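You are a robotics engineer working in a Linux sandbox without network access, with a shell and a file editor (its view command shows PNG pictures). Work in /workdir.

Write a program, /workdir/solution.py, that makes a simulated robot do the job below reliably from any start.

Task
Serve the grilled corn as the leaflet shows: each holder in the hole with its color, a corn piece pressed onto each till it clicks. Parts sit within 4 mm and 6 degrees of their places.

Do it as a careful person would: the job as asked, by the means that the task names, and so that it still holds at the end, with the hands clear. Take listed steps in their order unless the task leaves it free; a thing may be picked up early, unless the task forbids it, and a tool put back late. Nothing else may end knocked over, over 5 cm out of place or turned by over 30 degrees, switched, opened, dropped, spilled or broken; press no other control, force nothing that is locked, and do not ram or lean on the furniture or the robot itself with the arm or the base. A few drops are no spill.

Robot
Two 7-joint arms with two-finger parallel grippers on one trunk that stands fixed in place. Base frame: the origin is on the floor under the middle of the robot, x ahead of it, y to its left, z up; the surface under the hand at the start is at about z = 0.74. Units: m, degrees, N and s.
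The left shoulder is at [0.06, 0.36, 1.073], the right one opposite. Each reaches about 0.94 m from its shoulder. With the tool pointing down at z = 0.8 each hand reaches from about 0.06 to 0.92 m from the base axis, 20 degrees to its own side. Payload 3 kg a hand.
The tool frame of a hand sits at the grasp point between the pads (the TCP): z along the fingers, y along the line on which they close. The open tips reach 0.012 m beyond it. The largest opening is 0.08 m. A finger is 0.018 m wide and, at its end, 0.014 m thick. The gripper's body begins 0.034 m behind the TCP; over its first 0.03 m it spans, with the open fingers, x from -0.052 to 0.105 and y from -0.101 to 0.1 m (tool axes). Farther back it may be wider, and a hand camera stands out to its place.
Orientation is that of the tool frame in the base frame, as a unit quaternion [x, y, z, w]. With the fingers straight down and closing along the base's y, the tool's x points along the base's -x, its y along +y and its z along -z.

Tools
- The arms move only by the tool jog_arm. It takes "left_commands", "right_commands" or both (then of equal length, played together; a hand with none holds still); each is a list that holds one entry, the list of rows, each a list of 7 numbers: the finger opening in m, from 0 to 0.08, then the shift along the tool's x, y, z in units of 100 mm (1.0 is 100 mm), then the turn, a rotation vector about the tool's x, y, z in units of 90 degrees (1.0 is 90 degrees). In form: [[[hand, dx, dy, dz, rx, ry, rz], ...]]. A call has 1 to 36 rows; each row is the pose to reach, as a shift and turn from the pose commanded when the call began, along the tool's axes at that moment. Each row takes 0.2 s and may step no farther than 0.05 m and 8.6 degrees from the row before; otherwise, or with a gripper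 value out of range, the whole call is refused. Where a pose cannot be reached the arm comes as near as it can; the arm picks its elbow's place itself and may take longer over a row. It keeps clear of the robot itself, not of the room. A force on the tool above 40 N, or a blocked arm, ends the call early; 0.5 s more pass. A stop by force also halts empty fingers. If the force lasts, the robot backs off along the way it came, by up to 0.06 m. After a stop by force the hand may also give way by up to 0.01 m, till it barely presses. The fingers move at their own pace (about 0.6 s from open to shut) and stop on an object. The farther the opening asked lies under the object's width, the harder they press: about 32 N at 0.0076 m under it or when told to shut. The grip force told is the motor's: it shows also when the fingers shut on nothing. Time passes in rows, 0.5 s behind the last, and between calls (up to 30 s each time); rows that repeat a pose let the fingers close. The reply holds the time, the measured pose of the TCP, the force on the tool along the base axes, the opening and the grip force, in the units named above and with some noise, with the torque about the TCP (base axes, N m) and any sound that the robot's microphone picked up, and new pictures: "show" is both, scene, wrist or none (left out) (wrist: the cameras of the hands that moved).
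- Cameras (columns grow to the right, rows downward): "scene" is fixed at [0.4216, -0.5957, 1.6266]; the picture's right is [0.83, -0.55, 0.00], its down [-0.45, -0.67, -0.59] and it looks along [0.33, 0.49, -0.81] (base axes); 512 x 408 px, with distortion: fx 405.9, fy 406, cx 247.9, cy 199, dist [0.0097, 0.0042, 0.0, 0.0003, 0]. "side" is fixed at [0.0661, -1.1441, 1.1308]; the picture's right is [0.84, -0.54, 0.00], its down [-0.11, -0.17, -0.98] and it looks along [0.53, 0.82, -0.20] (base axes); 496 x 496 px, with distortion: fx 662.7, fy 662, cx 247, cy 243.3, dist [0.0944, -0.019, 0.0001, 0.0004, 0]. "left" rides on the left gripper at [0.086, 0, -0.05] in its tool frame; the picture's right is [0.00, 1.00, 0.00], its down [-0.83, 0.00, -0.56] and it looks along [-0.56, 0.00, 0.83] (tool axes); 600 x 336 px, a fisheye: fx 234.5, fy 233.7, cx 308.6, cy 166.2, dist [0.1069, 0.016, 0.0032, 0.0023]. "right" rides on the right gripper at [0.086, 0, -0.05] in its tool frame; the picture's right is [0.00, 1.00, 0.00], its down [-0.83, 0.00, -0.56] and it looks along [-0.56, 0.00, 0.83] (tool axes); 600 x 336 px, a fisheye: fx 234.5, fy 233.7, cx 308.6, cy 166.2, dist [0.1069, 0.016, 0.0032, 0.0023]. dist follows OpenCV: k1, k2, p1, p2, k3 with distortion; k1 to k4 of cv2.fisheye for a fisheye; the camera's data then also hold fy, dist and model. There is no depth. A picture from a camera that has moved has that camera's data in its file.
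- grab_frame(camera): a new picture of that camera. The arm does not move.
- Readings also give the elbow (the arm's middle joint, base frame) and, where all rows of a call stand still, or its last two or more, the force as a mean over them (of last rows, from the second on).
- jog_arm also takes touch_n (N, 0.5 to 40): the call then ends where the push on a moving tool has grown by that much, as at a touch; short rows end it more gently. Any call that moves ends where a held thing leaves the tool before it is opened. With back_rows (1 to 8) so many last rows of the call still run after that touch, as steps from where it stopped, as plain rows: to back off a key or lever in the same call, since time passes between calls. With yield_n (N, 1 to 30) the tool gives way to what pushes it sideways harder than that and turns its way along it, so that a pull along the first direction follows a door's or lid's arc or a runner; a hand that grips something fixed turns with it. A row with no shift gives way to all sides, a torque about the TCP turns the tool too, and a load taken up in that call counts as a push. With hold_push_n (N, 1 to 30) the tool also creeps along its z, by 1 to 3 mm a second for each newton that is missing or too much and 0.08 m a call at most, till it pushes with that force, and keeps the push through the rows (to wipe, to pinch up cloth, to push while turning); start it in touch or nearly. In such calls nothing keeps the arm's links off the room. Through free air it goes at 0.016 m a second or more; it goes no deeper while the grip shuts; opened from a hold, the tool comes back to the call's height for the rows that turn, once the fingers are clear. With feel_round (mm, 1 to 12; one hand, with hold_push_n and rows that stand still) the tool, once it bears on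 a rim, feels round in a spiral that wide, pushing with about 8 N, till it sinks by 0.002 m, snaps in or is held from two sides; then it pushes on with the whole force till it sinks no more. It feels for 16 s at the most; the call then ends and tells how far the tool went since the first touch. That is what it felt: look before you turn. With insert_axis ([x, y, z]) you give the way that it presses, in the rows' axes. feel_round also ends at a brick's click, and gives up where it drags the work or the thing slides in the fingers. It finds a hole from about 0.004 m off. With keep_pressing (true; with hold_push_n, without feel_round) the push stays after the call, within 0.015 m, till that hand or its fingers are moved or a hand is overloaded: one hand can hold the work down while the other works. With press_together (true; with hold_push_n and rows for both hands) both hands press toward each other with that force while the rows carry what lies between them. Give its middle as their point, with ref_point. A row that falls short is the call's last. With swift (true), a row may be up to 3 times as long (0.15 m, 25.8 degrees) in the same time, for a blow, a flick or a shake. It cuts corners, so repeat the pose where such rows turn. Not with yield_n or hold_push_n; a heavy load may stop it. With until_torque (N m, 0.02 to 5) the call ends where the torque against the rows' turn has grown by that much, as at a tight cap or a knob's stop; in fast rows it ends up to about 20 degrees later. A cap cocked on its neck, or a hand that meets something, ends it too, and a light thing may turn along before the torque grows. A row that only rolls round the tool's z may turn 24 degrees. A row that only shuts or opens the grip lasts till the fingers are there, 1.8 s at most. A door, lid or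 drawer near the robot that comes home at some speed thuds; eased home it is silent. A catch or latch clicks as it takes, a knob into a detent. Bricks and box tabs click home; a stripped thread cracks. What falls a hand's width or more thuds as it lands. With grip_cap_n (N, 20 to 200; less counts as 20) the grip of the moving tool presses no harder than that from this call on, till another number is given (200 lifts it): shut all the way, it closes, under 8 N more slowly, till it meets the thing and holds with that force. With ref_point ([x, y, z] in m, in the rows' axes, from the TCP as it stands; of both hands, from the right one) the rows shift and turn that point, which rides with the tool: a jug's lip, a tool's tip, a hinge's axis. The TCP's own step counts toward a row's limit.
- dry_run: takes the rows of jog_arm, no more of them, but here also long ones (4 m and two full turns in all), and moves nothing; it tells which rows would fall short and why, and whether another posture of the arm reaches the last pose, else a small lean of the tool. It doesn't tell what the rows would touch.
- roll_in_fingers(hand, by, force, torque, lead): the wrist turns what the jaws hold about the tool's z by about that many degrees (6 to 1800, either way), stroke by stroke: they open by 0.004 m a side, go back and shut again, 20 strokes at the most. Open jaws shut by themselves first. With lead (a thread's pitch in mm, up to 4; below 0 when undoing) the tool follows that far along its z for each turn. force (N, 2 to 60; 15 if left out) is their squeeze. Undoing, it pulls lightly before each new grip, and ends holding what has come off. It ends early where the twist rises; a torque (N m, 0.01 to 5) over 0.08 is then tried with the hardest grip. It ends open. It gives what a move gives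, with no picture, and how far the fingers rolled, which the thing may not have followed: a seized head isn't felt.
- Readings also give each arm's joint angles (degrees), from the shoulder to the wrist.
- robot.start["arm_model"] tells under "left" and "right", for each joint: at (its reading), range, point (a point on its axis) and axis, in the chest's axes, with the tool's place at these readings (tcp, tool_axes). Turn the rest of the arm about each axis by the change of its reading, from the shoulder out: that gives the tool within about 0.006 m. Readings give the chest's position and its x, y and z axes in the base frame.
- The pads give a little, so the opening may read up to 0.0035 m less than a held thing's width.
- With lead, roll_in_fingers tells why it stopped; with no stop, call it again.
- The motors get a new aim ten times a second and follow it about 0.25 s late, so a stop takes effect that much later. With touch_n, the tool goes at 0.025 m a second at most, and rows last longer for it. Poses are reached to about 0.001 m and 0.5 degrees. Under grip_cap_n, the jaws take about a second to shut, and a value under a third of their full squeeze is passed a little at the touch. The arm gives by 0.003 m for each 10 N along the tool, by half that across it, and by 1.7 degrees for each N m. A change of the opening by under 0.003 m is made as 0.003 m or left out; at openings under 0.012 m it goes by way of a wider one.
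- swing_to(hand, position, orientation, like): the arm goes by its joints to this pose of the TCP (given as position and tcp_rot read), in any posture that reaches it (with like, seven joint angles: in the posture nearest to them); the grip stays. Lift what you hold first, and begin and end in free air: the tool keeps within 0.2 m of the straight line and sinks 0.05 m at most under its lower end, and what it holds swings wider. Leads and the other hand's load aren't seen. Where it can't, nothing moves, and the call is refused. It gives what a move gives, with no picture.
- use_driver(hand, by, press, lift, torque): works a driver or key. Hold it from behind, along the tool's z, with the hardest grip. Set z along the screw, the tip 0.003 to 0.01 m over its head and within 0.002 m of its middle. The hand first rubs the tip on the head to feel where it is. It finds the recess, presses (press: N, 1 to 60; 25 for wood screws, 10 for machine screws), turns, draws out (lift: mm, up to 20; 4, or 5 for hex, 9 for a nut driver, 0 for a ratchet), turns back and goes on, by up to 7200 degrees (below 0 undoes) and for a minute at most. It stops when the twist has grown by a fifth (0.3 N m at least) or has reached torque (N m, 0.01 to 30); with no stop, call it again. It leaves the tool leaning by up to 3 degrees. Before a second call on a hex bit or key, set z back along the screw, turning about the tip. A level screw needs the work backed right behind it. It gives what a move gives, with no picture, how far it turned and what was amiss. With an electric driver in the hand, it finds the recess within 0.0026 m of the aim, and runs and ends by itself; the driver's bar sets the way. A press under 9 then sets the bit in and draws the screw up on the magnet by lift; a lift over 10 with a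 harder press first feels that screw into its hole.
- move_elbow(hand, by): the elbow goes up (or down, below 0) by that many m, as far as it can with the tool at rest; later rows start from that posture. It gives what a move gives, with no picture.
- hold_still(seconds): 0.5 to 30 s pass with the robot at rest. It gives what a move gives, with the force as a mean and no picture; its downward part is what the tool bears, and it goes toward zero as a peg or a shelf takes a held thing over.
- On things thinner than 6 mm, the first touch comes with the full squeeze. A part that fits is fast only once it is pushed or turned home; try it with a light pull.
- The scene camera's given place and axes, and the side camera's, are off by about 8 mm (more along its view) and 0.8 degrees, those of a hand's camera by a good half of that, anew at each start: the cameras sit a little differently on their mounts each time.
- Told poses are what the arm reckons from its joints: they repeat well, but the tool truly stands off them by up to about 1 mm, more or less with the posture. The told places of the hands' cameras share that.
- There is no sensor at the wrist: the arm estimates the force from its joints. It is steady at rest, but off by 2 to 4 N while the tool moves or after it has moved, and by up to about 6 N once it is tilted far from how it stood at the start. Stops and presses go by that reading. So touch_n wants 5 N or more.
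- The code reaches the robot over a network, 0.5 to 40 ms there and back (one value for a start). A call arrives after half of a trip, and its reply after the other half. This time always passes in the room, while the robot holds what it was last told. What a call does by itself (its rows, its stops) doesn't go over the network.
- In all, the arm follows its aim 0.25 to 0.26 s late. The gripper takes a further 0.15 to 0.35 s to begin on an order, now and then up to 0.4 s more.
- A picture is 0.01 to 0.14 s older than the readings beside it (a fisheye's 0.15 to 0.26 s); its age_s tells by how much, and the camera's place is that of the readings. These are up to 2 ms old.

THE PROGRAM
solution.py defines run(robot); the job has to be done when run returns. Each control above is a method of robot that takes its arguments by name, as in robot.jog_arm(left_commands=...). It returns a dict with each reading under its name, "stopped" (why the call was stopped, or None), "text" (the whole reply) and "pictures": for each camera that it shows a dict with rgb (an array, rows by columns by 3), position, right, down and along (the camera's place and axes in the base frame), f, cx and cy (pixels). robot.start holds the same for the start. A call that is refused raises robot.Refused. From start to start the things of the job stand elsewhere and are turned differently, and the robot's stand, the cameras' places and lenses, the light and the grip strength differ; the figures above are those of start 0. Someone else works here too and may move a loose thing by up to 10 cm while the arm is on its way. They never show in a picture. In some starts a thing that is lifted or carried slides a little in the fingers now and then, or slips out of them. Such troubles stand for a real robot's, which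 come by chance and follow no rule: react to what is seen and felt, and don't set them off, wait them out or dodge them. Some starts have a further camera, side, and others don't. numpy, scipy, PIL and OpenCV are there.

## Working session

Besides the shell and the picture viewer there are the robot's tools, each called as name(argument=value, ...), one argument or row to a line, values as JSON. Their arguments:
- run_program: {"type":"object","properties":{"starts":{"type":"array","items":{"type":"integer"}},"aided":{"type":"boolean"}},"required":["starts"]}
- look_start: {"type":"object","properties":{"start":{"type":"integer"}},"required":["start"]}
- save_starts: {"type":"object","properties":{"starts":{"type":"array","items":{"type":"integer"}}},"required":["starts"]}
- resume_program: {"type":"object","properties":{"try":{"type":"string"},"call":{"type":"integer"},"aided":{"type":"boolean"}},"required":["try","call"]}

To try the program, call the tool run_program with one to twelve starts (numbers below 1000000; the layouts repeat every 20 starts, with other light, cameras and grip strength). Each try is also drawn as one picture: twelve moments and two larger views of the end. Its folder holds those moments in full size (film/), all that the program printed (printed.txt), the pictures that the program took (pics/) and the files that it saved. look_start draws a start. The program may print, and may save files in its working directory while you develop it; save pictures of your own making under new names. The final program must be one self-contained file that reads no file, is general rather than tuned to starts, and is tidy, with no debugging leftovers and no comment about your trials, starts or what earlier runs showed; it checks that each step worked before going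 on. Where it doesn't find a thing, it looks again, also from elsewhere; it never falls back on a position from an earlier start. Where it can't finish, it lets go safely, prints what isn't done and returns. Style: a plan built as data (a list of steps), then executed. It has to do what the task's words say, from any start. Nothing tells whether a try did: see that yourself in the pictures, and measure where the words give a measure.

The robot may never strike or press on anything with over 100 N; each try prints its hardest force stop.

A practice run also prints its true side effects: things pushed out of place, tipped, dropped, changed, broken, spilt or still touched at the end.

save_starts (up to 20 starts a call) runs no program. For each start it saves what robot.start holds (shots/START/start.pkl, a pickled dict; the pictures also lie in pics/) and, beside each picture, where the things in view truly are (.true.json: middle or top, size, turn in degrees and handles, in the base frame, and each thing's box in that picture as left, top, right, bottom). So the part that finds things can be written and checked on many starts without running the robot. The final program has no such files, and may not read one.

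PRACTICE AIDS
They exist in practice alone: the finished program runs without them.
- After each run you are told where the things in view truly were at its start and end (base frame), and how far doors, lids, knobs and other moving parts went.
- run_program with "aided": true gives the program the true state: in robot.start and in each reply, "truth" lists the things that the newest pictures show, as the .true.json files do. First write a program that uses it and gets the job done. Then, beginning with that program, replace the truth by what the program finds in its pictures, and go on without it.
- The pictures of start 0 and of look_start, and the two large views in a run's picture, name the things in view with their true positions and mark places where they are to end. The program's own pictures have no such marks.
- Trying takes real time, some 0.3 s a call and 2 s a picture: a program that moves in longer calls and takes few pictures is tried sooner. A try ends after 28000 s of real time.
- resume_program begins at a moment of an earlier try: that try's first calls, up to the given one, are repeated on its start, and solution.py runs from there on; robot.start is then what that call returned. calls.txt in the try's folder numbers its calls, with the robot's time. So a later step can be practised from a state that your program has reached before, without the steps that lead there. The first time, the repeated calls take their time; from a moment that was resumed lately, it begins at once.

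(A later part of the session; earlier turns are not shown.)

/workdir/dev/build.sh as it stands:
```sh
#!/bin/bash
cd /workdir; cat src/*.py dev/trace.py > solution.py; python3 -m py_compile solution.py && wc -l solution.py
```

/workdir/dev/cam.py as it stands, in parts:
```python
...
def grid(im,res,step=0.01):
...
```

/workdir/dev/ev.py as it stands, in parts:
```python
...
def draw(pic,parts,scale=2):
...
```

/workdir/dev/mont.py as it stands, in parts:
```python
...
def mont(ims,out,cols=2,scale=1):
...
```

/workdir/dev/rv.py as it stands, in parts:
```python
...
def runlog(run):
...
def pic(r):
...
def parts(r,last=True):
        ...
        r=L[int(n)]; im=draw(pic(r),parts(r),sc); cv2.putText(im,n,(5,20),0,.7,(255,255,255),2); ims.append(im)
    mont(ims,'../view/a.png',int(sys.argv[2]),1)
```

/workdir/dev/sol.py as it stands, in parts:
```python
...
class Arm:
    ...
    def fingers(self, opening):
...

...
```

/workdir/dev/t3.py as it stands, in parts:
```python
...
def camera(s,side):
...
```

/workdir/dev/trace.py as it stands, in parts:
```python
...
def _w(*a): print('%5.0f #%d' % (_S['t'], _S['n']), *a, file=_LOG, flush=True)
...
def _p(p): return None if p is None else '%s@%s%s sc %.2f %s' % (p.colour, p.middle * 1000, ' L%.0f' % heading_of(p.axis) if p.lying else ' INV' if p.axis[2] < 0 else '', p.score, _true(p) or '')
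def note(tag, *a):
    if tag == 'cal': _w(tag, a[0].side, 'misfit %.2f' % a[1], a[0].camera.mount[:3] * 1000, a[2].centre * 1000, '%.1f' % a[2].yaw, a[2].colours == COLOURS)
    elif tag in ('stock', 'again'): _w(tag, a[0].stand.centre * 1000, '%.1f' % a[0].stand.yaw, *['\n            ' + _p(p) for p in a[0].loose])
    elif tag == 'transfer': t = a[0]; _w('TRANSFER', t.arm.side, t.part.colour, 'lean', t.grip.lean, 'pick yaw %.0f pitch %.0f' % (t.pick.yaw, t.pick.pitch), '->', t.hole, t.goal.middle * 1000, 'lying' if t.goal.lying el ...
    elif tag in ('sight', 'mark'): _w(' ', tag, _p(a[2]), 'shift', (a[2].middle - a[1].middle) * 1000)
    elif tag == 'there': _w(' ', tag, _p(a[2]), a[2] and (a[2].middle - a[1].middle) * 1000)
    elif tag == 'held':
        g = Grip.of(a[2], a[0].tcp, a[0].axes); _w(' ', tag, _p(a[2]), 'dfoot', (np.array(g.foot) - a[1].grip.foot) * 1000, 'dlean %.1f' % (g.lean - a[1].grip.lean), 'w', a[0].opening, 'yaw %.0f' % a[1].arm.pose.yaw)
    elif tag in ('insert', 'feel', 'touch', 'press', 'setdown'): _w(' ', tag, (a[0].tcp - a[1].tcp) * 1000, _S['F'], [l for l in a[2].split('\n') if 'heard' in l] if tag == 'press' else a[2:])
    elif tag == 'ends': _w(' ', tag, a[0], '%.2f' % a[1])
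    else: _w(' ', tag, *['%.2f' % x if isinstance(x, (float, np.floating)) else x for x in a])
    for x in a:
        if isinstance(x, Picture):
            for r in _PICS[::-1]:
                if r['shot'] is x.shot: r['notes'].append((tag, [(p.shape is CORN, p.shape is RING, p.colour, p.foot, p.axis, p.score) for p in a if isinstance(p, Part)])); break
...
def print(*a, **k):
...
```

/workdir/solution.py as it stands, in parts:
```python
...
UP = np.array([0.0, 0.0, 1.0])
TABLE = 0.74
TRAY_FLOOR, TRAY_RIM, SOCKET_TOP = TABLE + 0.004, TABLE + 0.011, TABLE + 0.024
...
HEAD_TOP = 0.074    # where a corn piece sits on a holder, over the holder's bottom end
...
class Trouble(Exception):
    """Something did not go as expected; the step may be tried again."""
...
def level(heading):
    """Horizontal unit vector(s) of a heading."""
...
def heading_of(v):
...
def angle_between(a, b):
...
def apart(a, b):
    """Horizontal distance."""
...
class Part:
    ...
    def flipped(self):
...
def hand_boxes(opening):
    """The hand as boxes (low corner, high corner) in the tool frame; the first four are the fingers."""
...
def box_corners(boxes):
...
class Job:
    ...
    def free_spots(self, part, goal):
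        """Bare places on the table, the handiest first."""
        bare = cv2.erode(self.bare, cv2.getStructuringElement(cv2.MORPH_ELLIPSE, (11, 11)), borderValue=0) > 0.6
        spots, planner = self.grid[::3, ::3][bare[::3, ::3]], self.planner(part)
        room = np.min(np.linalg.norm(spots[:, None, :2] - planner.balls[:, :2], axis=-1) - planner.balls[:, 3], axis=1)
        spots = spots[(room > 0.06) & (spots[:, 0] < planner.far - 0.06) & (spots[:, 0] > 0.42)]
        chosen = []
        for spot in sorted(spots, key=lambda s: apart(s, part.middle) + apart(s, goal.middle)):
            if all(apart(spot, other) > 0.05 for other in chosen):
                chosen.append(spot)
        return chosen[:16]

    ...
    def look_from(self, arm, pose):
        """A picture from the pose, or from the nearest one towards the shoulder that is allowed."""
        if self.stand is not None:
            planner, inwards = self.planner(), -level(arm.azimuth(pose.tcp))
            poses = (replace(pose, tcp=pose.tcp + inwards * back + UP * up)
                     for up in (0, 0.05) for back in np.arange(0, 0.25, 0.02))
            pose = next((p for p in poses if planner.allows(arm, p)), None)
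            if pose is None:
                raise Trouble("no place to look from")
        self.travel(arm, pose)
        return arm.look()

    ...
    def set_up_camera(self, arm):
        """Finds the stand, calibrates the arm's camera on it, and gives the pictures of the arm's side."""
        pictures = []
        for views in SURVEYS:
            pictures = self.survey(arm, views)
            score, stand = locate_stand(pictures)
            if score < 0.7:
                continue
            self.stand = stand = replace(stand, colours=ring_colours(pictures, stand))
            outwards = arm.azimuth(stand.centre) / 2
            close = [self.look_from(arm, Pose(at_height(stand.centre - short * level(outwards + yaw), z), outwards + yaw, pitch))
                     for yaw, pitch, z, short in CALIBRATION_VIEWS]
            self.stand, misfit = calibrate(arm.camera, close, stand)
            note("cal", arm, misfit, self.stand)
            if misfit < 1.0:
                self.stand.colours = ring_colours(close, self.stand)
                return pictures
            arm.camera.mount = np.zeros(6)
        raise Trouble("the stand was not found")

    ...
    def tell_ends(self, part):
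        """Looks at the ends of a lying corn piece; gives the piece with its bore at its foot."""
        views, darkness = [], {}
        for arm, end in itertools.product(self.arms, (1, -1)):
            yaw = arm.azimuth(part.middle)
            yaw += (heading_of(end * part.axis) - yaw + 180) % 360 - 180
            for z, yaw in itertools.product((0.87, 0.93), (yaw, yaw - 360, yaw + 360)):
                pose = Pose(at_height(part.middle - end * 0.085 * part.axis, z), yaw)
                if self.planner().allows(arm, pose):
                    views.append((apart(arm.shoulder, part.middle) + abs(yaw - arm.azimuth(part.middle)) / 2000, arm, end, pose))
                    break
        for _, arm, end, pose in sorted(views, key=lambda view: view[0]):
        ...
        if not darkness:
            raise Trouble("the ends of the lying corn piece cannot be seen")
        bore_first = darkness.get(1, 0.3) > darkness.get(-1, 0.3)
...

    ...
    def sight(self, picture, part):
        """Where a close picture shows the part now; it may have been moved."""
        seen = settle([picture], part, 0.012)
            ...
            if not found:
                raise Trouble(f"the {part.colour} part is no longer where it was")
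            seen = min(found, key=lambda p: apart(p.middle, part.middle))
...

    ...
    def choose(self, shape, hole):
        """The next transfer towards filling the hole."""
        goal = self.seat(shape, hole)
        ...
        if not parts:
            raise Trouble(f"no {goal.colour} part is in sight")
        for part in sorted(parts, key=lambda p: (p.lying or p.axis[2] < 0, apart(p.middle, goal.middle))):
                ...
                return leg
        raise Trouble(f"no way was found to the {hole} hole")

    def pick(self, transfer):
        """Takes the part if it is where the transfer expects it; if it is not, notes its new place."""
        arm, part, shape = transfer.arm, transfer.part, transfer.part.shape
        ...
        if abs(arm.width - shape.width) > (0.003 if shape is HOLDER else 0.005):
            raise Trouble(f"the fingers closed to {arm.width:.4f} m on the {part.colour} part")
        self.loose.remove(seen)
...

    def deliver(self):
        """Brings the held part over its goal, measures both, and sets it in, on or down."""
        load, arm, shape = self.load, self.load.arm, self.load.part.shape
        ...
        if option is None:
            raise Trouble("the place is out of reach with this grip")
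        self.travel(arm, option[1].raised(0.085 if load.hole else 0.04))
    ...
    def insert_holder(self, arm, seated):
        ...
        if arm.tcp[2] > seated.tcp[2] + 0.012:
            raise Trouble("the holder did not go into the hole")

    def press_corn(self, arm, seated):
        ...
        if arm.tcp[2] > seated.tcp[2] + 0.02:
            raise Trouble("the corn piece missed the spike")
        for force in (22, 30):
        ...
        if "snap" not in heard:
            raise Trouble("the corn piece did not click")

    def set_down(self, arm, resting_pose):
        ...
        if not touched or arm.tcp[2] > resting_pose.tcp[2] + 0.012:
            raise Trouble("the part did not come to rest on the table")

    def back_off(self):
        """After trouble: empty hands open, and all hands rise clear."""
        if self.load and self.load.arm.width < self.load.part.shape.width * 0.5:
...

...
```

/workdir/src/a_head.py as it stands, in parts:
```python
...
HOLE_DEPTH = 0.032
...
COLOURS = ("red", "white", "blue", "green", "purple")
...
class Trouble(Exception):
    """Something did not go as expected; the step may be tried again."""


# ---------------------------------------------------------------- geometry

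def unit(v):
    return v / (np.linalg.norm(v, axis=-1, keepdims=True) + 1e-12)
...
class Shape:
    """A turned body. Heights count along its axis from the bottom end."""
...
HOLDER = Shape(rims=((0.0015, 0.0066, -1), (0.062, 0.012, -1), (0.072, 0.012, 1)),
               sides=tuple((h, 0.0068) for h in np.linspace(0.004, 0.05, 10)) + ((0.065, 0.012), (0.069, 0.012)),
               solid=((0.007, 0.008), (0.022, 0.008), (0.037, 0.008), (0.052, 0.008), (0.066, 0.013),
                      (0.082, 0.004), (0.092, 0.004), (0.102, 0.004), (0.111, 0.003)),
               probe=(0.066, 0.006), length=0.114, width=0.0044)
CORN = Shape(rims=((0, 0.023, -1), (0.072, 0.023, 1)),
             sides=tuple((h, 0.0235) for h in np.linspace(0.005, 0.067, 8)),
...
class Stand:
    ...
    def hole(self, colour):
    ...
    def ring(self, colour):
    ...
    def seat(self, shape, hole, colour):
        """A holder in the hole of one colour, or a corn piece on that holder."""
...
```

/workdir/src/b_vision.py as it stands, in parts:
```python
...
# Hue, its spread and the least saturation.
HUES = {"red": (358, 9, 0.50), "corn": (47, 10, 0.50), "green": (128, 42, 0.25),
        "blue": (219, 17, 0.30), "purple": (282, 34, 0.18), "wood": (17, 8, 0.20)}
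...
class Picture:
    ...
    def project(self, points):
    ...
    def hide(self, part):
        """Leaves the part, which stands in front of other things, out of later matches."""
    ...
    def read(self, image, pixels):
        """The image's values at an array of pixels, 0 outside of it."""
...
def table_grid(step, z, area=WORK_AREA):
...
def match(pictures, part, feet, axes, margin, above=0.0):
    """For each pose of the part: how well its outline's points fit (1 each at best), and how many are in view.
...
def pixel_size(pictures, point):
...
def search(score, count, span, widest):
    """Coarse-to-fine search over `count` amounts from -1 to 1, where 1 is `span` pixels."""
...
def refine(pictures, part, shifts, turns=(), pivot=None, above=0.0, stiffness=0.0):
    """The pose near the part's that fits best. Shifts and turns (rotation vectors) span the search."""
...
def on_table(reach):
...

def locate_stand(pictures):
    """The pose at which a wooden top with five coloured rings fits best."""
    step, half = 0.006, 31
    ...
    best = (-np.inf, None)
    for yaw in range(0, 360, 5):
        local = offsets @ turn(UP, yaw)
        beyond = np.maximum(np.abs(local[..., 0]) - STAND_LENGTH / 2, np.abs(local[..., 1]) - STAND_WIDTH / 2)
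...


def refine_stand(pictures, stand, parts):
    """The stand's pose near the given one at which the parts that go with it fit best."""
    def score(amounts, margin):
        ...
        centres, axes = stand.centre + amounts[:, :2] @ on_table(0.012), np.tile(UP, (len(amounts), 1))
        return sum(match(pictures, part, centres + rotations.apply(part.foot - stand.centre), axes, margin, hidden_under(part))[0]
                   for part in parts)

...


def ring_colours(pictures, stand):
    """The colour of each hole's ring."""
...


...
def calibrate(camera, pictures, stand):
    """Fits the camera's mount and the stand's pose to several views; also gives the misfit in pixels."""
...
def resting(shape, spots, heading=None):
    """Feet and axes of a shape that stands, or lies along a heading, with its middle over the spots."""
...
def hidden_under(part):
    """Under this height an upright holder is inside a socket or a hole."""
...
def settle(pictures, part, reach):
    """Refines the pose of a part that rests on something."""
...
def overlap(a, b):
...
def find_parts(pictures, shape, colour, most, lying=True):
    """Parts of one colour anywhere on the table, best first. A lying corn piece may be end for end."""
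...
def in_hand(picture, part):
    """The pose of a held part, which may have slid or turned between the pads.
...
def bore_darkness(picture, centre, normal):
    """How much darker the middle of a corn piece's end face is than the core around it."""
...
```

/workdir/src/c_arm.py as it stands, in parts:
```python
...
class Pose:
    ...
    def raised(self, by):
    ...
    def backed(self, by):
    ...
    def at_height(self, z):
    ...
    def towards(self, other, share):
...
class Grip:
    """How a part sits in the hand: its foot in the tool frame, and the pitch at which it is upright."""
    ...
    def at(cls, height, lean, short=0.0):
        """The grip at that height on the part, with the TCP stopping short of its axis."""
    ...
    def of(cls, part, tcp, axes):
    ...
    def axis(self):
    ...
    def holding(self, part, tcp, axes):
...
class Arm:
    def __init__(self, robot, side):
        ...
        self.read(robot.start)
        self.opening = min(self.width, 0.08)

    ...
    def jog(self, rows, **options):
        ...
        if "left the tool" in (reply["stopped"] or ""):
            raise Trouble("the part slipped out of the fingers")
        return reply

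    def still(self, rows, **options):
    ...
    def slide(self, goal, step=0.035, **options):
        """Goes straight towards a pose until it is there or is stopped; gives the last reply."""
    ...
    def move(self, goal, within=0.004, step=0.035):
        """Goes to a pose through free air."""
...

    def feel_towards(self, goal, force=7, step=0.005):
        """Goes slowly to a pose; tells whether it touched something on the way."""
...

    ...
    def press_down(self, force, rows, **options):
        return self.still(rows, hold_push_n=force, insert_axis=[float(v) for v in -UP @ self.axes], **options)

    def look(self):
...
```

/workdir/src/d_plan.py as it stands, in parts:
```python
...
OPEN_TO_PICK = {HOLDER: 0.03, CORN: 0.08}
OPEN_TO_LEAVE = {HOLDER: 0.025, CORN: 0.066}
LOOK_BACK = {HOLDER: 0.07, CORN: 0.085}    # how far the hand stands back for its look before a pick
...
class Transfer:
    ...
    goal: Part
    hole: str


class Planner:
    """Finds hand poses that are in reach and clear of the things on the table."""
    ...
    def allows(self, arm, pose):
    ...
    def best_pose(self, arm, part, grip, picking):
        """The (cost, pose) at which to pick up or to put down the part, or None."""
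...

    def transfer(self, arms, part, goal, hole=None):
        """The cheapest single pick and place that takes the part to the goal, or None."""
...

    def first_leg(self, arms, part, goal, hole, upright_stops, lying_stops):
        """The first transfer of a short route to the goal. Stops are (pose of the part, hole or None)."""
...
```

View /workdir/runs/010_start16/film.png

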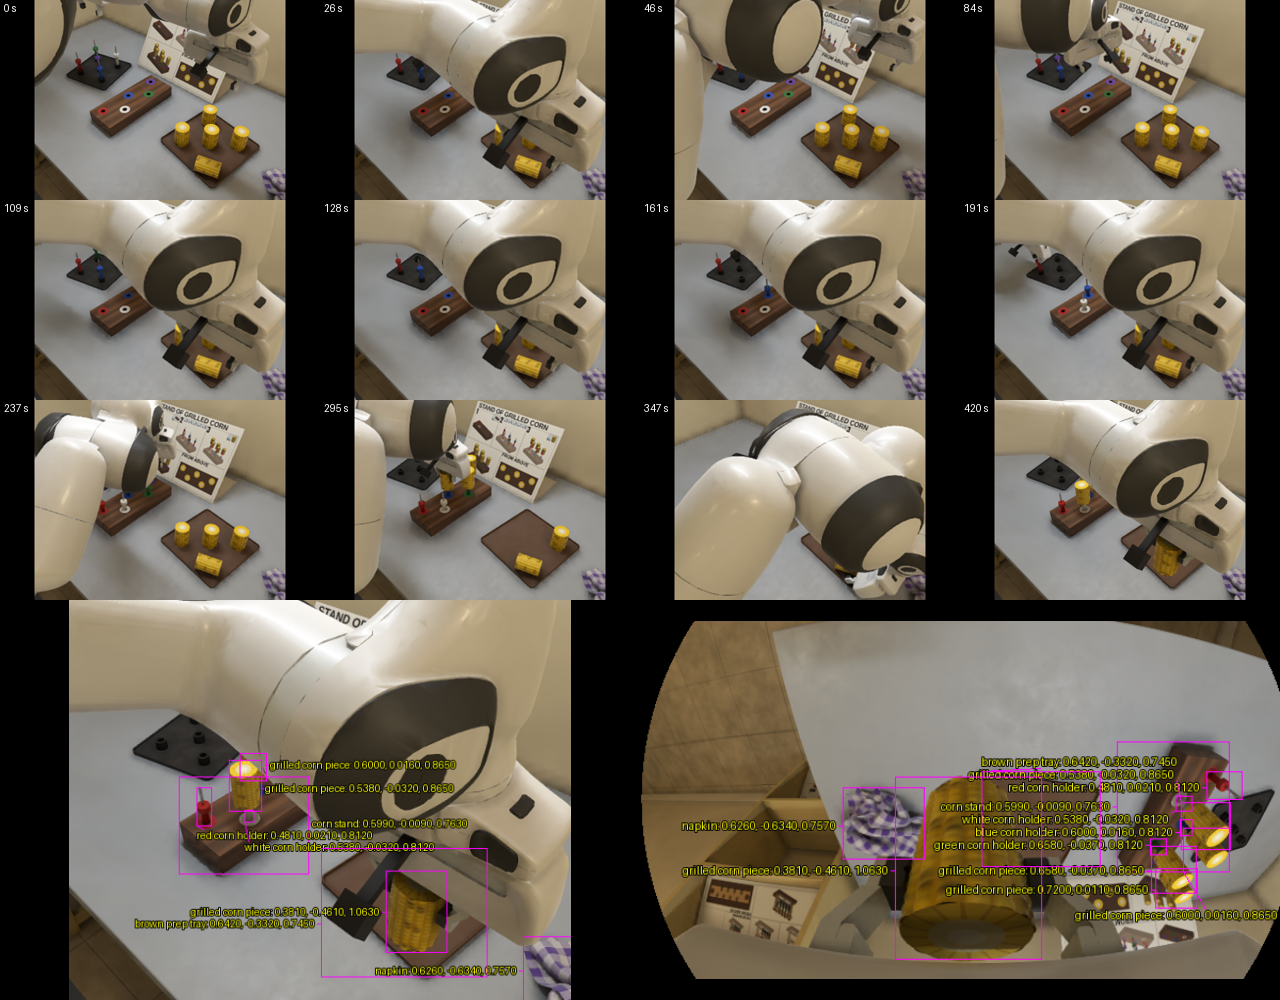

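```bash
cd /workdir/dev; cat > crop.py <<'E'
from rv import *
# crop.py RUN cols half scale n...   crops around the last noted part
L=runlog(sys.argv[1]); half=int(sys.argv[3]); s=float(sys.argv[4]); ims=[]
for n in sys.argv[5:]:
    r=L[int(n)]; P=pic(r); ps=parts(r); im=draw(P,ps,s)
    u=P.project(ps[-1].middle) if ps else np.array([300,168])
    im=cv2.getRectSubPix(im,(int(2*half*s),int(2*half*s)),(float(u[0]*s),float(u[1]*s)))
    cv2.putText(im,n,(5,20),0,.7,(255,255,255),2); ims.append(im)
mont(ims,'../view/a.png',int(sys.argv[2]),1)
E
python3 crop.py 010_start16 3 45 4 228 257 288 320 387 414 2>&1 | tail -1;python3 crop.py 010_start16 3 45 4 137 156 177 198 239 252
```

```text
KeyError: 228
```

View /workdir/view/a.png

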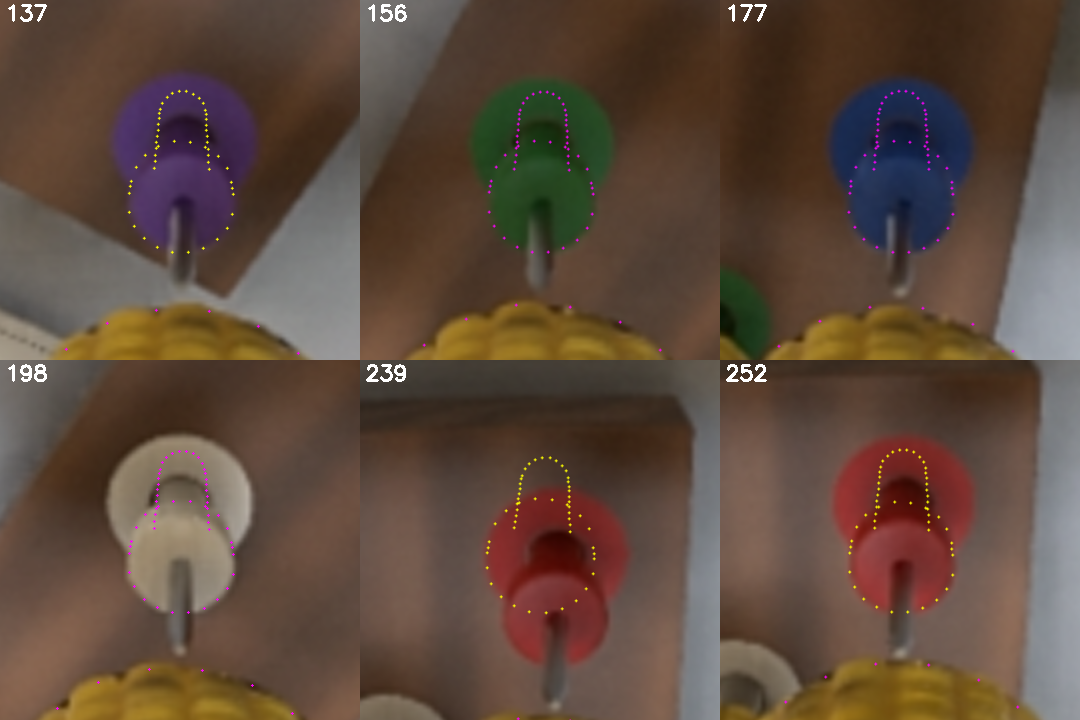

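```bash
cd /workdir; python3 - <<'E'
s=open('src/a_head.py').read()
s=s.replace('''CORN = Shape(''','''HOLDER_IN_RING = replace(HOLDER, rims=((HOLE_DEPTH, 0.019, 0), *HOLDER.rims[1:]), sides=HOLDER.sides[-2:])
CORN = Shape(''',1)
s=s.replace('''    """Something did not go as expected; the step may be tried again."""
''','''    """Something did not go as expected; the step may be tried again."""


class Slip(Trouble):
    """The held part is no longer between the fingers."""
''')
open('src/a_head.py','w').write(s)
E
cd dev; cat > t7.py <<'E'
from rv import *
L=runlog('010_start16')
st=Stand(np.array([.5987,-.009,.7871]),-2.1,COLOURS)
for n in (50,67,85,103,119,137,156,177,198,239,252):
    r=L[n]; P=pic(r); ps=parts(r); P.hide(ps[0]); col=ps[1].colour
    a=refine([P],replace(st.seat(HOLDER,col,col),shape=HOLDER_IN_RING),on_table(.008)); b=refine([P],st.ring(col),on_table(.003))
    print(n,col,'in_ring %.2f'%a.score,(a.foot-st.hole(col))[:2]*1000,'ring %.2f'%b.score)
E
python3 t7.py
```

```text
50 purple in_ring 0.30 [ 0.27 -0.27] ring 1.00
67 green in_ring 0.27 [-0.   -0.16] ring 1.00
85 blue in_ring 0.24 [ 0.07 -0.02] ring 1.00
103 white in_ring 0.37 [-0.27  0.05] ring 1.00
119 red in_ring 0.27 [-0.05  0.13] ring 1.00
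137 purple in_ring 0.73 [ 0.62 -0.8 ] ring 0.59
156 green in_ring 0.71 [-0.16 -0.34] ring 0.58
177 blue in_ring 0.72 [ 0.08 -0.24] ring 0.59
198 white in_ring 0.83 [0.42 0.05] ring 0.68
239 red in_ring 0.53 [ 0.47 -0.08] ring 0.46
252 red in_ring 0.55 [ 0.64 -0.35] ring 0.47
```

```bash
cd /workdir; cp -r src src_v1; python3 - <<'E'
s=open('src/b_vision.py').read()
s=s.replace('"red": (358, 9, 0.50)','"red": (358, 9, 0.43)')
s=s.replace('''def locate_stand(pictures):
    """The pose at which a wooden top with five coloured rings fits best."""''','''def locate_stand(pictures, yaws=range(0, 360, 5)):
    """The score and the pose at which a wooden top with five coloured rings fits best."""''').replace("    for yaw in range(0, 360, 5):\n        local","    for yaw in yaws:\n        local")
s=s.replace("centres + rotations.apply(part.foot - stand.centre), axes, margin, hidden_under(part))[0]","centres + rotations.apply(part.foot - stand.centre), axes, margin)[0]")
open('src/b_vision.py','w').write(s)

s=open('src/c_arm.py').read()
s=s.replace('''            raise Trouble("the part slipped out of the fingers")
        return reply
''','''            raise Slip("the part slipped out of the fingers")
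        self.clicks += "snap" in reply["text"]
        return reply
''')
s=s.replace("self.opening = min(self.width, 0.08)","self.opening, self.clicks = min(self.width, 0.08), 0")
s=s.replace("        return self.still(rows, hold_push_n","        self.still(rows, hold_push_n")
open('src/c_arm.py','w').write(s)

s=open('src/d_plan.py').read()
s=s.replace('''    hole: str

''','''    hole: str
    troubles: int = 0

''',1)
open('src/d_plan.py','w').write(s)
E
cat > src/e_job.py <<'E'
# ---------------------------------------------------------------- the job

# Hand positions (x, y towards the arm's own side, z) and pitches for looking over the table.
SURVEYS = [[((0.47, 0.42, 1.03), 0), ((0.73, 0.33, 1.03), 0), ((0.57, 0.08, 1.05), 0)],
           [((0.68, 0.46, 1.02), 0), ((0.66, 0.14, 1.03), 10), ((0.45, 0.22, 1.03), 15)],
           [((0.50, 0.58, 1.05), 10), ((0.76, 0.22, 1.02), 0), ((0.48, 0.02, 1.05), 10)]]
PARKED = (0.38, 0.46, 1.08)
# Yaw, pitch, height and the distance short of the stand's middle for calibrating a camera.
CALIBRATION_VIEWS = [(-65, 0, 0.97, 0.04), (-10, -18, 0.98, 0.10), (0, 0, 0.92, 0.02), (10, 18, 0.98, -0.03), (65, 0, 0.97, 0.04)]
BORE_DARKNESS = 0.2     # an end face with the bore is darker in the middle than this, a plain one is not
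MOST_TROUBLES, MOST_ACTIONS = 7, 30    # for each part


class Job:
    def __init__(self, robot):
        self.arms = [Arm(robot, "left"), Arm(robot, "right")]
        self.stand = None
        self.loose = []                                  # parts that are not yet at their places
        self.done = {HOLDER: set(), CORN: set()}         # colours of the holes that have theirs
        self.load = None                                 # the transfer whose part is in a hand
        self.far = 0.0                                   # how far ahead the table is known to be free
        self.grid = table_grid(0.01, TABLE)
        self.bare = np.zeros(self.grid.shape[:2])        # where bare table was seen
        self.flat = np.zeros(self.grid.shape[:2])        # where table, wood or corn was seen
        self.surveys = itertools.cycle(SURVEYS[1:] + SURVEYS[:1])

    # -- what is on the table

    def seat(self, shape, hole):
        return self.stand.seat(shape, hole, hole if shape is HOLDER else "corn")

    def seated(self):
        return [self.seat(shape, hole) for shape, holes in self.done.items() for hole in holes]

    def planner(self, without=None):
        parts = [part for part in self.loose + self.seated() if part is not without]
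        balls = np.concatenate([self.stand.balls(), *(part.balls() for part in parts)])
        clutter = self.grid[::2, ::2][cv2.blur(self.flat, (5, 5))[::2, ::2] < 0.65]
        clutter = np.insert(clutter + 0.022 * UP, 3, 0.013, axis=1)
        self.far = max([self.far, *(part.middle[0] + 0.035 for part in self.loose if part.score > 0.55)])
        return Planner(balls, clutter, max(self.far, self.stand.balls()[:, 0].max() + 0.01))

    def free_spots(self, part, goal):
        """Bare places on the table, the handiest first."""
        bare = cv2.erode(self.bare, cv2.getStructuringElement(cv2.MORPH_ELLIPSE, (11, 11)), borderValue=0) > 0.6
        spots, planner = self.grid[::3, ::3][bare[::3, ::3]], self.planner(part)
        room = np.min(np.linalg.norm(spots[:, None, :2] - planner.balls[:, :2], axis=-1) - planner.balls[:, 3], axis=1)
        spots = spots[(room > 0.06) & (spots[:, 0] < planner.far - 0.06) & (spots[:, 0] > 0.42)]
        chosen = []
        for spot in sorted(spots, key=lambda s: apart(s, part.middle) + apart(s, goal.middle)):
            if all(apart(spot, other) > 0.05 for other in chosen):
                chosen.append(spot)
        return chosen[:16]

    def update(self, old, new):
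        self.loose = [new if part is old else part for part in self.loose]
        return new

    def holds(self, arm):
        return self.load is not None and self.load.arm is arm

    # -- moving about

    def travel(self, arm, goal):
        """Goes to a pose with the other arm parked."""
        for other in self.arms:
            if other is not arm:
                self.park(other)
        self.fly(arm, goal)

    def fly(self, arm, goal):
        """Up, across and down to a pose, over everything near the way."""
        start, height = arm.pose, 0.0
        if self.stand is None:
            height = max(start.tcp[2], goal.tcp[2])
        elif apart(start.tcp, goal.tcp) > 0.012 or np.hypot(goal.yaw - start.yaw, goal.pitch - start.pitch) > 8:
            balls = self.planner().balls
            for pose in (start.towards(goal, share) for share in np.linspace(0, 1, 12)):
                near = balls[np.linalg.norm(balls[:, :2] - pose.tcp[:2], axis=1) < 0.17]
                hang = -(box_corners(hand_boxes(0.08)) @ pose.axes[2]).min()
                if self.holds(arm):
                    held = self.load.grip.holding(self.load.part, np.zeros(3), pose.axes).balls()
                    hang = max(hang, np.max(held[:, 3] - held[:, 2]))
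                height = max(height, np.max(near[:, 2] + near[:, 3], initial=SOCKET_TOP + 0.01) + hang + 0.018)
        if start.tcp[2] < height - 0.004:
            arm.move(start.at_height(height))
        if goal.tcp[2] < height - 0.004:
            arm.move(goal.at_height(height))
        arm.move(goal)

    def park(self, arm):
        place = Pose(np.array(PARKED) * [1, -arm.sense, 1], 0.0)
        if np.linalg.norm(arm.tcp - place.tcp) > 0.02:
            arm.rise()
            self.fly(arm, place)

    def look_from(self, arm, pose):
        """A picture from the pose, or from the nearest one towards the shoulder that is allowed."""
        if self.stand is not None:
            planner, inwards = self.planner(), -level(arm.azimuth(pose.tcp))
            poses = (replace(pose, tcp=pose.tcp + inwards * back + UP * up)
                     for up in (0, 0.05) for back in np.arange(0, 0.25, 0.02))
            pose = next((p for p in poses if planner.allows(arm, p)), None)
            if pose is None:
                raise Trouble("there is no place to look from")
        self.travel(arm, pose)
        picture = arm.look()
        if self.holds(arm):
            picture.hide(self.load.grip.holding(self.load.part, arm.tcp, arm.axes))
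        return picture

    # -- looking

    def survey(self, arm, views):
        return [self.look_from(arm, Pose(np.array(place) * [1, -arm.sense, 1], 0.0, pitch)) for place, pitch in views]

    def set_up_camera(self, arm):
        """Finds the stand, calibrates the arm's camera on it, and gives the pictures of the arm's side."""
        for views in SURVEYS:
            pictures = self.survey(arm, views)
            score, stand = locate_stand(pictures)
            if score < 0.7:
                continue
            self.stand = stand = replace(stand, colours=ring_colours(pictures, stand))
            outwards = arm.azimuth(stand.centre) / 2
            close = [self.look_from(arm, Pose(at_height(stand.centre - short * level(outwards + yaw), z), outwards + yaw, pitch))
                     for yaw, pitch, z, short in CALIBRATION_VIEWS]
            self.stand, misfit = calibrate(arm.camera, close, stand)
            note("cal", arm, misfit, self.stand, score)
            if misfit < 1.0:
                self.stand.colours = ring_colours(close, self.stand)
                return pictures
            arm.camera.mount = np.zeros(6)
        raise Trouble("the stand was not found")

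    def chart_table(self, pictures):
        for picture in pictures:
            table, shown = picture.seen("table", self.grid)
            others = np.maximum(picture.seen("wood", self.grid)[0], picture.seen("corn", self.grid)[0])
            self.bare = np.maximum(self.bare, table * shown)
            self.flat = np.maximum(self.flat, np.maximum(table, others) * shown)

    def sight_seated(self, pictures, shape, hole, reach=0.004):
        """The holder in its hole, or the corn piece on it, if the pictures show it there; else None."""
        seat = self.seat(shape, hole)
        seen = refine(pictures, seat if shape is CORN else replace(seat, shape=HOLDER_IN_RING), on_table(reach))
        empty = refine(pictures, self.stand.ring(hole), on_table(reach)).score if shape is HOLDER else 0.0
        note("seated", pictures[0], seat, replace(seen, shape=shape), empty)
        return seen if seen.score > max(empty, 0.35) and apart(seen.foot, seat.foot) < reach else None

    def find_holders(self, pictures):
        """Looks for the loose holders: on their tray, in another's hole or, failing these, lying about."""
        missing = [colour for colour in COLOURS if colour not in self.done[HOLDER]]
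        self.loose = [part for part in self.loose if part.shape is not HOLDER]
        for colour in missing:
            found = find_parts(pictures, HOLDER, colour, 1, lying=False)
            found += [settle(pictures, self.stand.seat(HOLDER, hole, colour), 0.003) for hole in missing if hole != colour]
            if all(part.score < 0.65 for part in found):
                found += find_parts(pictures, HOLDER, colour, 1)
            self.loose += sorted((part for part in found if part.score > 0.55), key=lambda part: -part.score)[:1]

    def find_corn(self, pictures):
        for picture, hole in itertools.product(pictures, self.done[CORN]):
            picture.hide(self.seat(CORN, hole))
        found = find_parts(pictures, CORN, "corn", len(COLOURS) - len(self.done[CORN]))
        self.loose = [part for part in self.loose if part.shape is not CORN] + found

    def take_stock(self):
        """Finds the stand and all the parts."""
        pictures = [picture for arm in self.arms for picture in self.set_up_camera(arm)]
        self.chart_table(pictures)
        self.find_holders(pictures)
        self.find_corn(pictures)
        note("stock", self)

    def look_at_stand(self, arm):
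        """Pictures of the stand from two sides."""
        outwards = arm.azimuth(self.stand.centre) / 2
        return [self.look_from(arm, Pose(at_height(self.stand.centre - 0.05 * level(outwards + yaw), 1.02), outwards + yaw))
                for yaw in (-40, 40)]

    def find_stand_again(self, pictures):
        score, stand = locate_stand(pictures, self.stand.yaw + np.arange(-30, 31, 5))
        guesses = [self.stand, replace(self.stand, centre=at_height(stand.centre, self.stand.centre[2]), yaw=stand.yaw)]
        self.stand = max((refine_stand(pictures, guess, self.done) for guess in guesses), key=lambda fit: fit[0])[1]

    def look_again(self, shape, hole):
        """Looks at the stand anew and, with empty hands, for the loose parts from other places."""
        arm = self.load.arm if self.load else self.arms[int(self.stand.hole(hole)[1] < 0)]
        pictures = self.look_at_stand(arm)
        self.find_stand_again(pictures)
        if self.load:
            return
        if self.sight_seated(pictures, shape, hole):
            self.done[shape].add(hole)
        views = next(self.surveys)
        pictures += [picture for each in sorted(self.arms, key=lambda a: a is not arm) for picture in self.survey(each, views)]
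        (self.find_holders if shape is HOLDER else self.find_corn)(pictures)
        note("again", self)

    def sight(self, picture, part):
        """Where a close picture shows the part now; it may have been moved."""
        seen = settle([picture], part, 0.012)
        note("sight", picture, part, seen)
        if seen.score < 0.55:
            others = [p for p in self.loose + self.seated() if p is not part]
            found = [p for p in find_parts([picture], part.shape, part.colour, 5 if part.shape is CORN else 1, part.shape is CORN)
                     if apart(p.middle, part.middle) < 0.13 and p.score > 0.6 and not any(overlap(p, other) for other in others)]
            if not found:
                raise Trouble(f"the {part.colour} part is no longer where it was")
            seen = min(found, key=lambda p: apart(p.middle, part.middle))
            note("moved", picture, part, seen)
        elif seen.shape is CORN and seen.axis[2] > 0.7:
            darkness = bore_darkness(picture, seen.at(CORN.length), UP)
            note("top", darkness)
            if darkness > BORE_DARKNESS:
                seen = seen.flipped()
        return self.update(part, seen)

    def tell_ends(self, part):
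        """Looks at the ends of a lying corn piece; gives the piece with its bore at its foot."""
        views, darkness, planner = [], {}, self.planner()
        for arm, end in itertools.product(self.arms, (1, -1)):
            azimuth = arm.azimuth(part.middle)
            turned = (heading_of(end * part.axis) - azimuth + 180) % 360 - 180
            poses = (Pose(at_height(part.middle - end * 0.085 * part.axis, z), azimuth + turned + full)
                     for z in (0.87, 0.93) for full in (0, -360, 360))
            pose = next((p for p in poses if planner.allows(arm, p)), None)
            if pose:
                views.append((apart(arm.shoulder, part.middle) + abs(pose.yaw - azimuth) / 2000, arm, end, pose))
        for _, arm, end, pose in sorted(views, key=lambda view: view[0]):
            if end not in darkness and all(abs(d - BORE_DARKNESS) < 0.12 for d in darkness.values()):
                self.travel(arm, pose)
                picture = arm.look()
                seen = self.sight(picture, part)
                if apart(seen.middle, part.middle) > 0.02 or angle_between(seen.axis, part.axis) > 25:
                    raise Trouble("the lying corn piece has moved")
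                part = seen
                darkness[end] = bore_darkness(picture, part.middle - end * part.axis * CORN.length / 2, -end * part.axis)
                note("ends", end, darkness[end], picture, part)
        if not darkness:
            raise Trouble("the ends of the lying corn piece cannot be seen")
        bore_first = darkness.get(1, BORE_DARKNESS) > darkness.get(-1, BORE_DARKNESS)
        return self.update(part, replace(part if bore_first else part.flipped(), end_known=True))

    # -- picking and placing

    def choose(self, shape, hole):
        """The next transfer towards filling the hole."""
        goal = self.seat(shape, hole)
        parts = [part for part in self.loose if part.colour == goal.colour]
        if not parts:
            raise Trouble(f"no {goal.colour} part is in sight")
        for part in sorted(parts, key=lambda p: (p.axis[2] < 0.7, apart(p.middle, goal.middle))):
            if part.lying and shape is CORN and not part.end_known:
                part = self.tell_ends(part)
            spots = self.free_spots(part, goal)
            if shape is CORN:
                upright = [(Part(shape, part.colour, spot, UP), None) for spot in spots]
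            else:
                taken = [p.foot for p in self.loose + self.seated()]
                upright = [(self.stand.seat(shape, other, part.colour), other) for other in COLOURS
                           if other != hole and all(apart(foot, self.stand.hole(other)) > 0.02 for foot in taken)]
            lying = [(Part(shape, part.colour, *resting(shape, spot, heading), end_known=True), None)
                     for spot in spots[:6] for heading in range(0, 360, 45)] if part.axis[2] < 0.7 else []
            leg = self.planner(part).first_leg(self.arms, part, goal, hole, upright, lying)
            if leg:
                return leg
        raise Trouble(f"no way was found to the {hole} hole")

    def pick(self, transfer):
        """Takes the part if it is where the transfer expects it; if it is not, notes its new place."""
        note("transfer", transfer)
        arm, part, shape = transfer.arm, transfer.part, transfer.part.shape
        arm.fingers(OPEN_TO_PICK[shape])
        self.travel(arm, transfer.pick.backed(LOOK_BACK[shape]))
        seen = self.sight(arm.look(), part)
        if apart(seen.middle, part.middle) > 0.006 or angle_between(seen.axis, part.axis) > 10:
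            return
        pose = transfer.grip.pose(seen, transfer.pick.yaw)
        arm.move(pose.backed(0.05), within=0.001)
        arm.feel_towards(pose)
        picture = arm.look()
        there = settle([picture], seen, 0.006)
        note("there", picture, seen, there)
        if np.linalg.norm(arm.tcp - pose.tcp) > 0.003 or there.score < 0.2 or apart(there.middle, seen.middle) > 0.005:
            arm.move(pose.backed(LOOK_BACK[shape]))
            self.sight(arm.look(), seen)
            return
        arm.fingers(0.0)
        if abs(arm.width - shape.width) > (0.003 if shape is HOLDER else 0.005):
            raise Trouble(f"the fingers closed to {arm.width:.4f} m on the {part.colour} part")
        self.loose.remove(seen)
        grip = Grip.of(there, arm.tcp, arm.axes)
        self.load = replace(transfer, part=seen, grip=replace(grip, foot=(grip.foot[0], 0.0, grip.foot[2])))
        arm.move(arm.pose.raised(0.04))

    def deliver(self):
        """Brings the held part over its goal, measures both, and sets it in, on or down."""
        load, arm, shape, hole = self.load, self.load.arm, self.load.part.shape, self.load.hole
        goal = self.stand.seat(shape, hole, load.part.colour) if hole else load.goal
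        option = self.planner().best_pose(arm, goal, load.grip, picking=False)
        if option is None:
            raise Trouble("the place is out of reach with this grip")
        self.travel(arm, option[1].raised(0.085 if hole else 0.05))
        picture = arm.look()
        self.check_load()
        held = in_hand(picture, load.grip.holding(load.part, arm.tcp, arm.axes))
        note("held", picture, load, held)
        if held.score > 0.4:
            load.grip = Grip.of(held, arm.tcp, arm.axes)
        if hole:
            picture.hide(held)
            goal = replace(goal, foot=at_height(self.sight_place(picture, shape, hole), goal.foot[2]))
        pose = load.grip.pose(goal, option[1].yaw)
        if not hole:
            self.set_down(arm, pose)
        elif shape is HOLDER:
            self.insert_holder(arm, pose)
        else:
            self.press_corn(arm, pose)
        arm.fingers(OPEN_TO_LEAVE[shape])
        self.load = None
        arm.move(pose.raised(0.075))
        if not hole or (shape is HOLDER and hole != goal.colour):
            self.loose.append(goal)
        elif self.sight_seated([arm.look()], shape, hole):
            self.done[shape].add(hole)
        else:
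            raise Trouble("the part is not seen at its place")

    def sight_place(self, picture, shape, hole):
        """Where a close picture shows the empty hole for a holder, or the holder for a corn piece."""
        if shape is CORN:
            seen = self.sight_seated([picture], HOLDER, hole, 0.007)
        else:
            seen = refine([picture], self.stand.ring(hole), on_table(0.007))
            note("mark", picture, self.stand.ring(hole), seen)
        if seen is None or (shape is HOLDER and seen.score < 0.6):
            raise Trouble("the place for the part is not where it was")
        return seen.foot

    def check_load(self):
        if self.load.arm.width < self.load.part.shape.width / 2:
            raise Slip("the part slipped out of the fingers")

    def insert_holder(self, arm, seated):
        arm.move(seated.raised(HOLE_DEPTH + 0.012), within=0.0005)
        arm.feel_towards(seated.raised(-0.008))
        note("insert", arm, seated)
        if arm.tcp[2] > seated.tcp[2] + 0.012:
            arm.press_down(8, 3, feel_round=5)
            note("feel", arm, seated)
        self.check_load()
        if arm.tcp[2] > seated.tcp[2] + 0.012:
            raise Trouble("the holder did not go into the hole")

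    def press_corn(self, arm, seated):
        arm.move(seated.raised(HOLDER.length - HEAD_TOP + 0.012), within=0.001)
        clicks = arm.clicks
        arm.feel_towards(seated.raised(-0.01))
        note("touch", arm, seated)
        if arm.tcp[2] > seated.tcp[2] + 0.02:
            raise Trouble("the corn piece missed the spike")
        for force in (22, 28, 32):
            if arm.clicks == clicks:
                arm.press_down(force, 9)
                note("press", arm, seated, arm.clicks - clicks)
        self.check_load()
        if arm.clicks == clicks:
            raise Trouble("the corn piece did not click")

    def set_down(self, arm, at_rest):
        arm.move(at_rest.raised(0.025), within=0.001)
        touched = arm.feel_towards(at_rest.raised(-0.012), force=6, step=0.0025)
        note("setdown", arm, at_rest, touched)
        self.check_load()
        if not touched or arm.tcp[2] > at_rest.tcp[2] + 0.012:
            raise Trouble("the part did not come to rest")

    def put_back(self):
        """Returns the held part to where it was picked up."""
        self.load.goal, self.load.hole = self.load.part, None
        self.deliver()

    def back_off(self):
        """After trouble: empty hands open, and all hands rise clear."""
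        for arm in self.arms:
            if not self.holds(arm):
                arm.fingers(max(arm.opening, min(arm.width + 0.025, 0.08)))
            arm.rise()

    def let_go(self):
        """Lowers a part that is still held until it touches, and leaves it there."""
        arm, spots = self.load.arm, self.free_spots(self.load.part, self.load.part)
        spot = spots[0] if spots else self.load.part.middle
        self.travel(arm, replace(self.load.pick, tcp=at_height(spot, 0.9)))
        arm.feel_towards(arm.pose.at_height(TABLE), force=6)
        arm.fingers(OPEN_TO_LEAVE[self.load.part.shape])
        self.load = None
        arm.rise()

    def attempt(self, action, *arguments):
        """Runs an action and tells whether it worked; after trouble the hands are brought clear."""
        try:
            action(*arguments)
            return True
        except Trouble as trouble:
            print(f"{action.__name__.replace('_', ' ')}: {trouble}")
            if isinstance(trouble, Slip):
                self.load = None
            elif self.load:
                self.load.troubles += 1
            if action != self.back_off:
                self.attempt(self.back_off)
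            return False

    # -- the steps of the plan

    def fetch(self, shape, hole):
        self.pick(self.choose(shape, hole))

    def fill(self, shape, hole):
        """Brings a holder, or a corn piece, to one hole; after trouble it looks again and goes on."""
        if shape is CORN and hole not in self.done[HOLDER]:
            return
        troubles, worked = 0, True
        for _ in range(MOST_ACTIONS):
            if hole in self.done[shape] or troubles == MOST_TROUBLES:
                break
            if not worked:
                worked = self.attempt(self.look_again, shape, hole)
            elif not self.load:
                worked = self.attempt(self.fetch, shape, hole)
            else:
                worked = self.attempt(self.deliver if self.load.troubles < 2 else self.put_back)
            troubles += not worked
        for action in (self.put_back, self.let_go):
            if self.load:
                self.attempt(action)

    def clear_hands(self):
        for arm in self.arms:
            self.park(arm)

    def holes_for(self, shape):
        """The holes, those first that lie farthest from the arm on the side of the parts."""
        middle = np.mean([part.middle for part in self.loose if part.shape is shape] or [self.stand.centre], axis=0)
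        shoulder = self.arms[int(middle[1] < 0)].shoulder
        return sorted(COLOURS, key=lambda hole: -apart(self.stand.hole(hole), shoulder))

    def report(self):
        missing = [f"the {hole} holder is not in its hole" for hole in COLOURS if hole not in self.done[HOLDER]]
        missing += [f"no corn piece is on the {hole} holder" for hole in COLOURS if hole not in self.done[CORN]]
        print("Not done: " + "; ".join(missing) if missing else "The corn is served.")


def note(*args):
    pass


def run(robot):
    job = Job(robot)
    plan = []
    if job.attempt(job.take_stock):
        plan += [(job.fill, shape, hole) for shape in (HOLDER, CORN) for hole in job.holes_for(shape)]
    plan.append((job.clear_hands,))
    for action, *arguments in plan:
        job.attempt(action, *arguments)
    job.report()
E
python3 - <<'E'
s=open('/workdir/src/c_arm.py').read()
s=s.replace('''    def feel_towards(''','''    def rise(self):
        """Goes straight up, over everything on the table."""
        if self.tcp[2] < 0.96:
            self.slide(self.pose.at_height(0.98), 0.025)

    def feel_towards(''')
open('/workdir/src/c_arm.py','w').write(s)
s=open('/workdir/src/b_vision.py').read()
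a=s.index("def refine_stand"); b=s.index("def ring_colours")
s=s[:a]+'''def refine_stand(pictures, stand, done):
    """The score and the pose near the given one at which the stand, with what is on it, fits best."""
    parts = [stand.seat(CORN, hole, "corn") if hole in done[CORN]
             else replace(stand.seat(HOLDER, hole, hole), shape=HOLDER_IN_RING) if hole in done[HOLDER]
             else stand.ring(hole) for hole in COLOURS]

    def score(amounts, margin):
        rotations = Rotation.from_rotvec(amounts[:, 2:] * 6 * UP, degrees=True)
        centres, axes = stand.centre + amounts[:, :2] @ on_table(0.012), np.tile(UP, (len(amounts), 1))
        return sum(match(pictures, part, centres + rotations.apply(part.foot - stand.centre), axes, margin)[0] for part in parts)

    best = search(score, 3, 0.012 / pixel_size(pictures, stand.centre), 3.0)
    return score(best[None], 3.0)[0], replace(stand, centre=stand.centre + best[:2] @ on_table(0.012), yaw=stand.yaw + 6 * best[2])


'''+s[b:]
open('/workdir/src/b_vision.py','w').write(s)
s=open('/workdir/dev/trace.py').read()
s=s.replace("a[2].colours == COLOURS)","a[2].colours, '%.2f' % a[3])")
s=s.replace("elif tag in ('sight', 'mark'): _w(' ', tag, _p(a[2]), 'shift', (a[2].middle - a[1].middle) * 1000)","elif tag in ('sight', 'mark', 'moved', 'seated'): _w(' ', tag, _p(a[2]), 'shift', (a[2].middle - a[1].middle) * 1000, *['%.2f' % x for x in a[3:]])")
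s=s.replace("[l for l in a[2].split('\\n') if 'heard' in l] if tag == 'press' else a[2:])","a[2:])")
open('/workdir/dev/trace.py','w').write(s)
E
dev/build.sh; python3 -m pyflakes solution.py 2>&1 | head
```

```text
1369 solution.py
python3.13: No module named pyflakes
```

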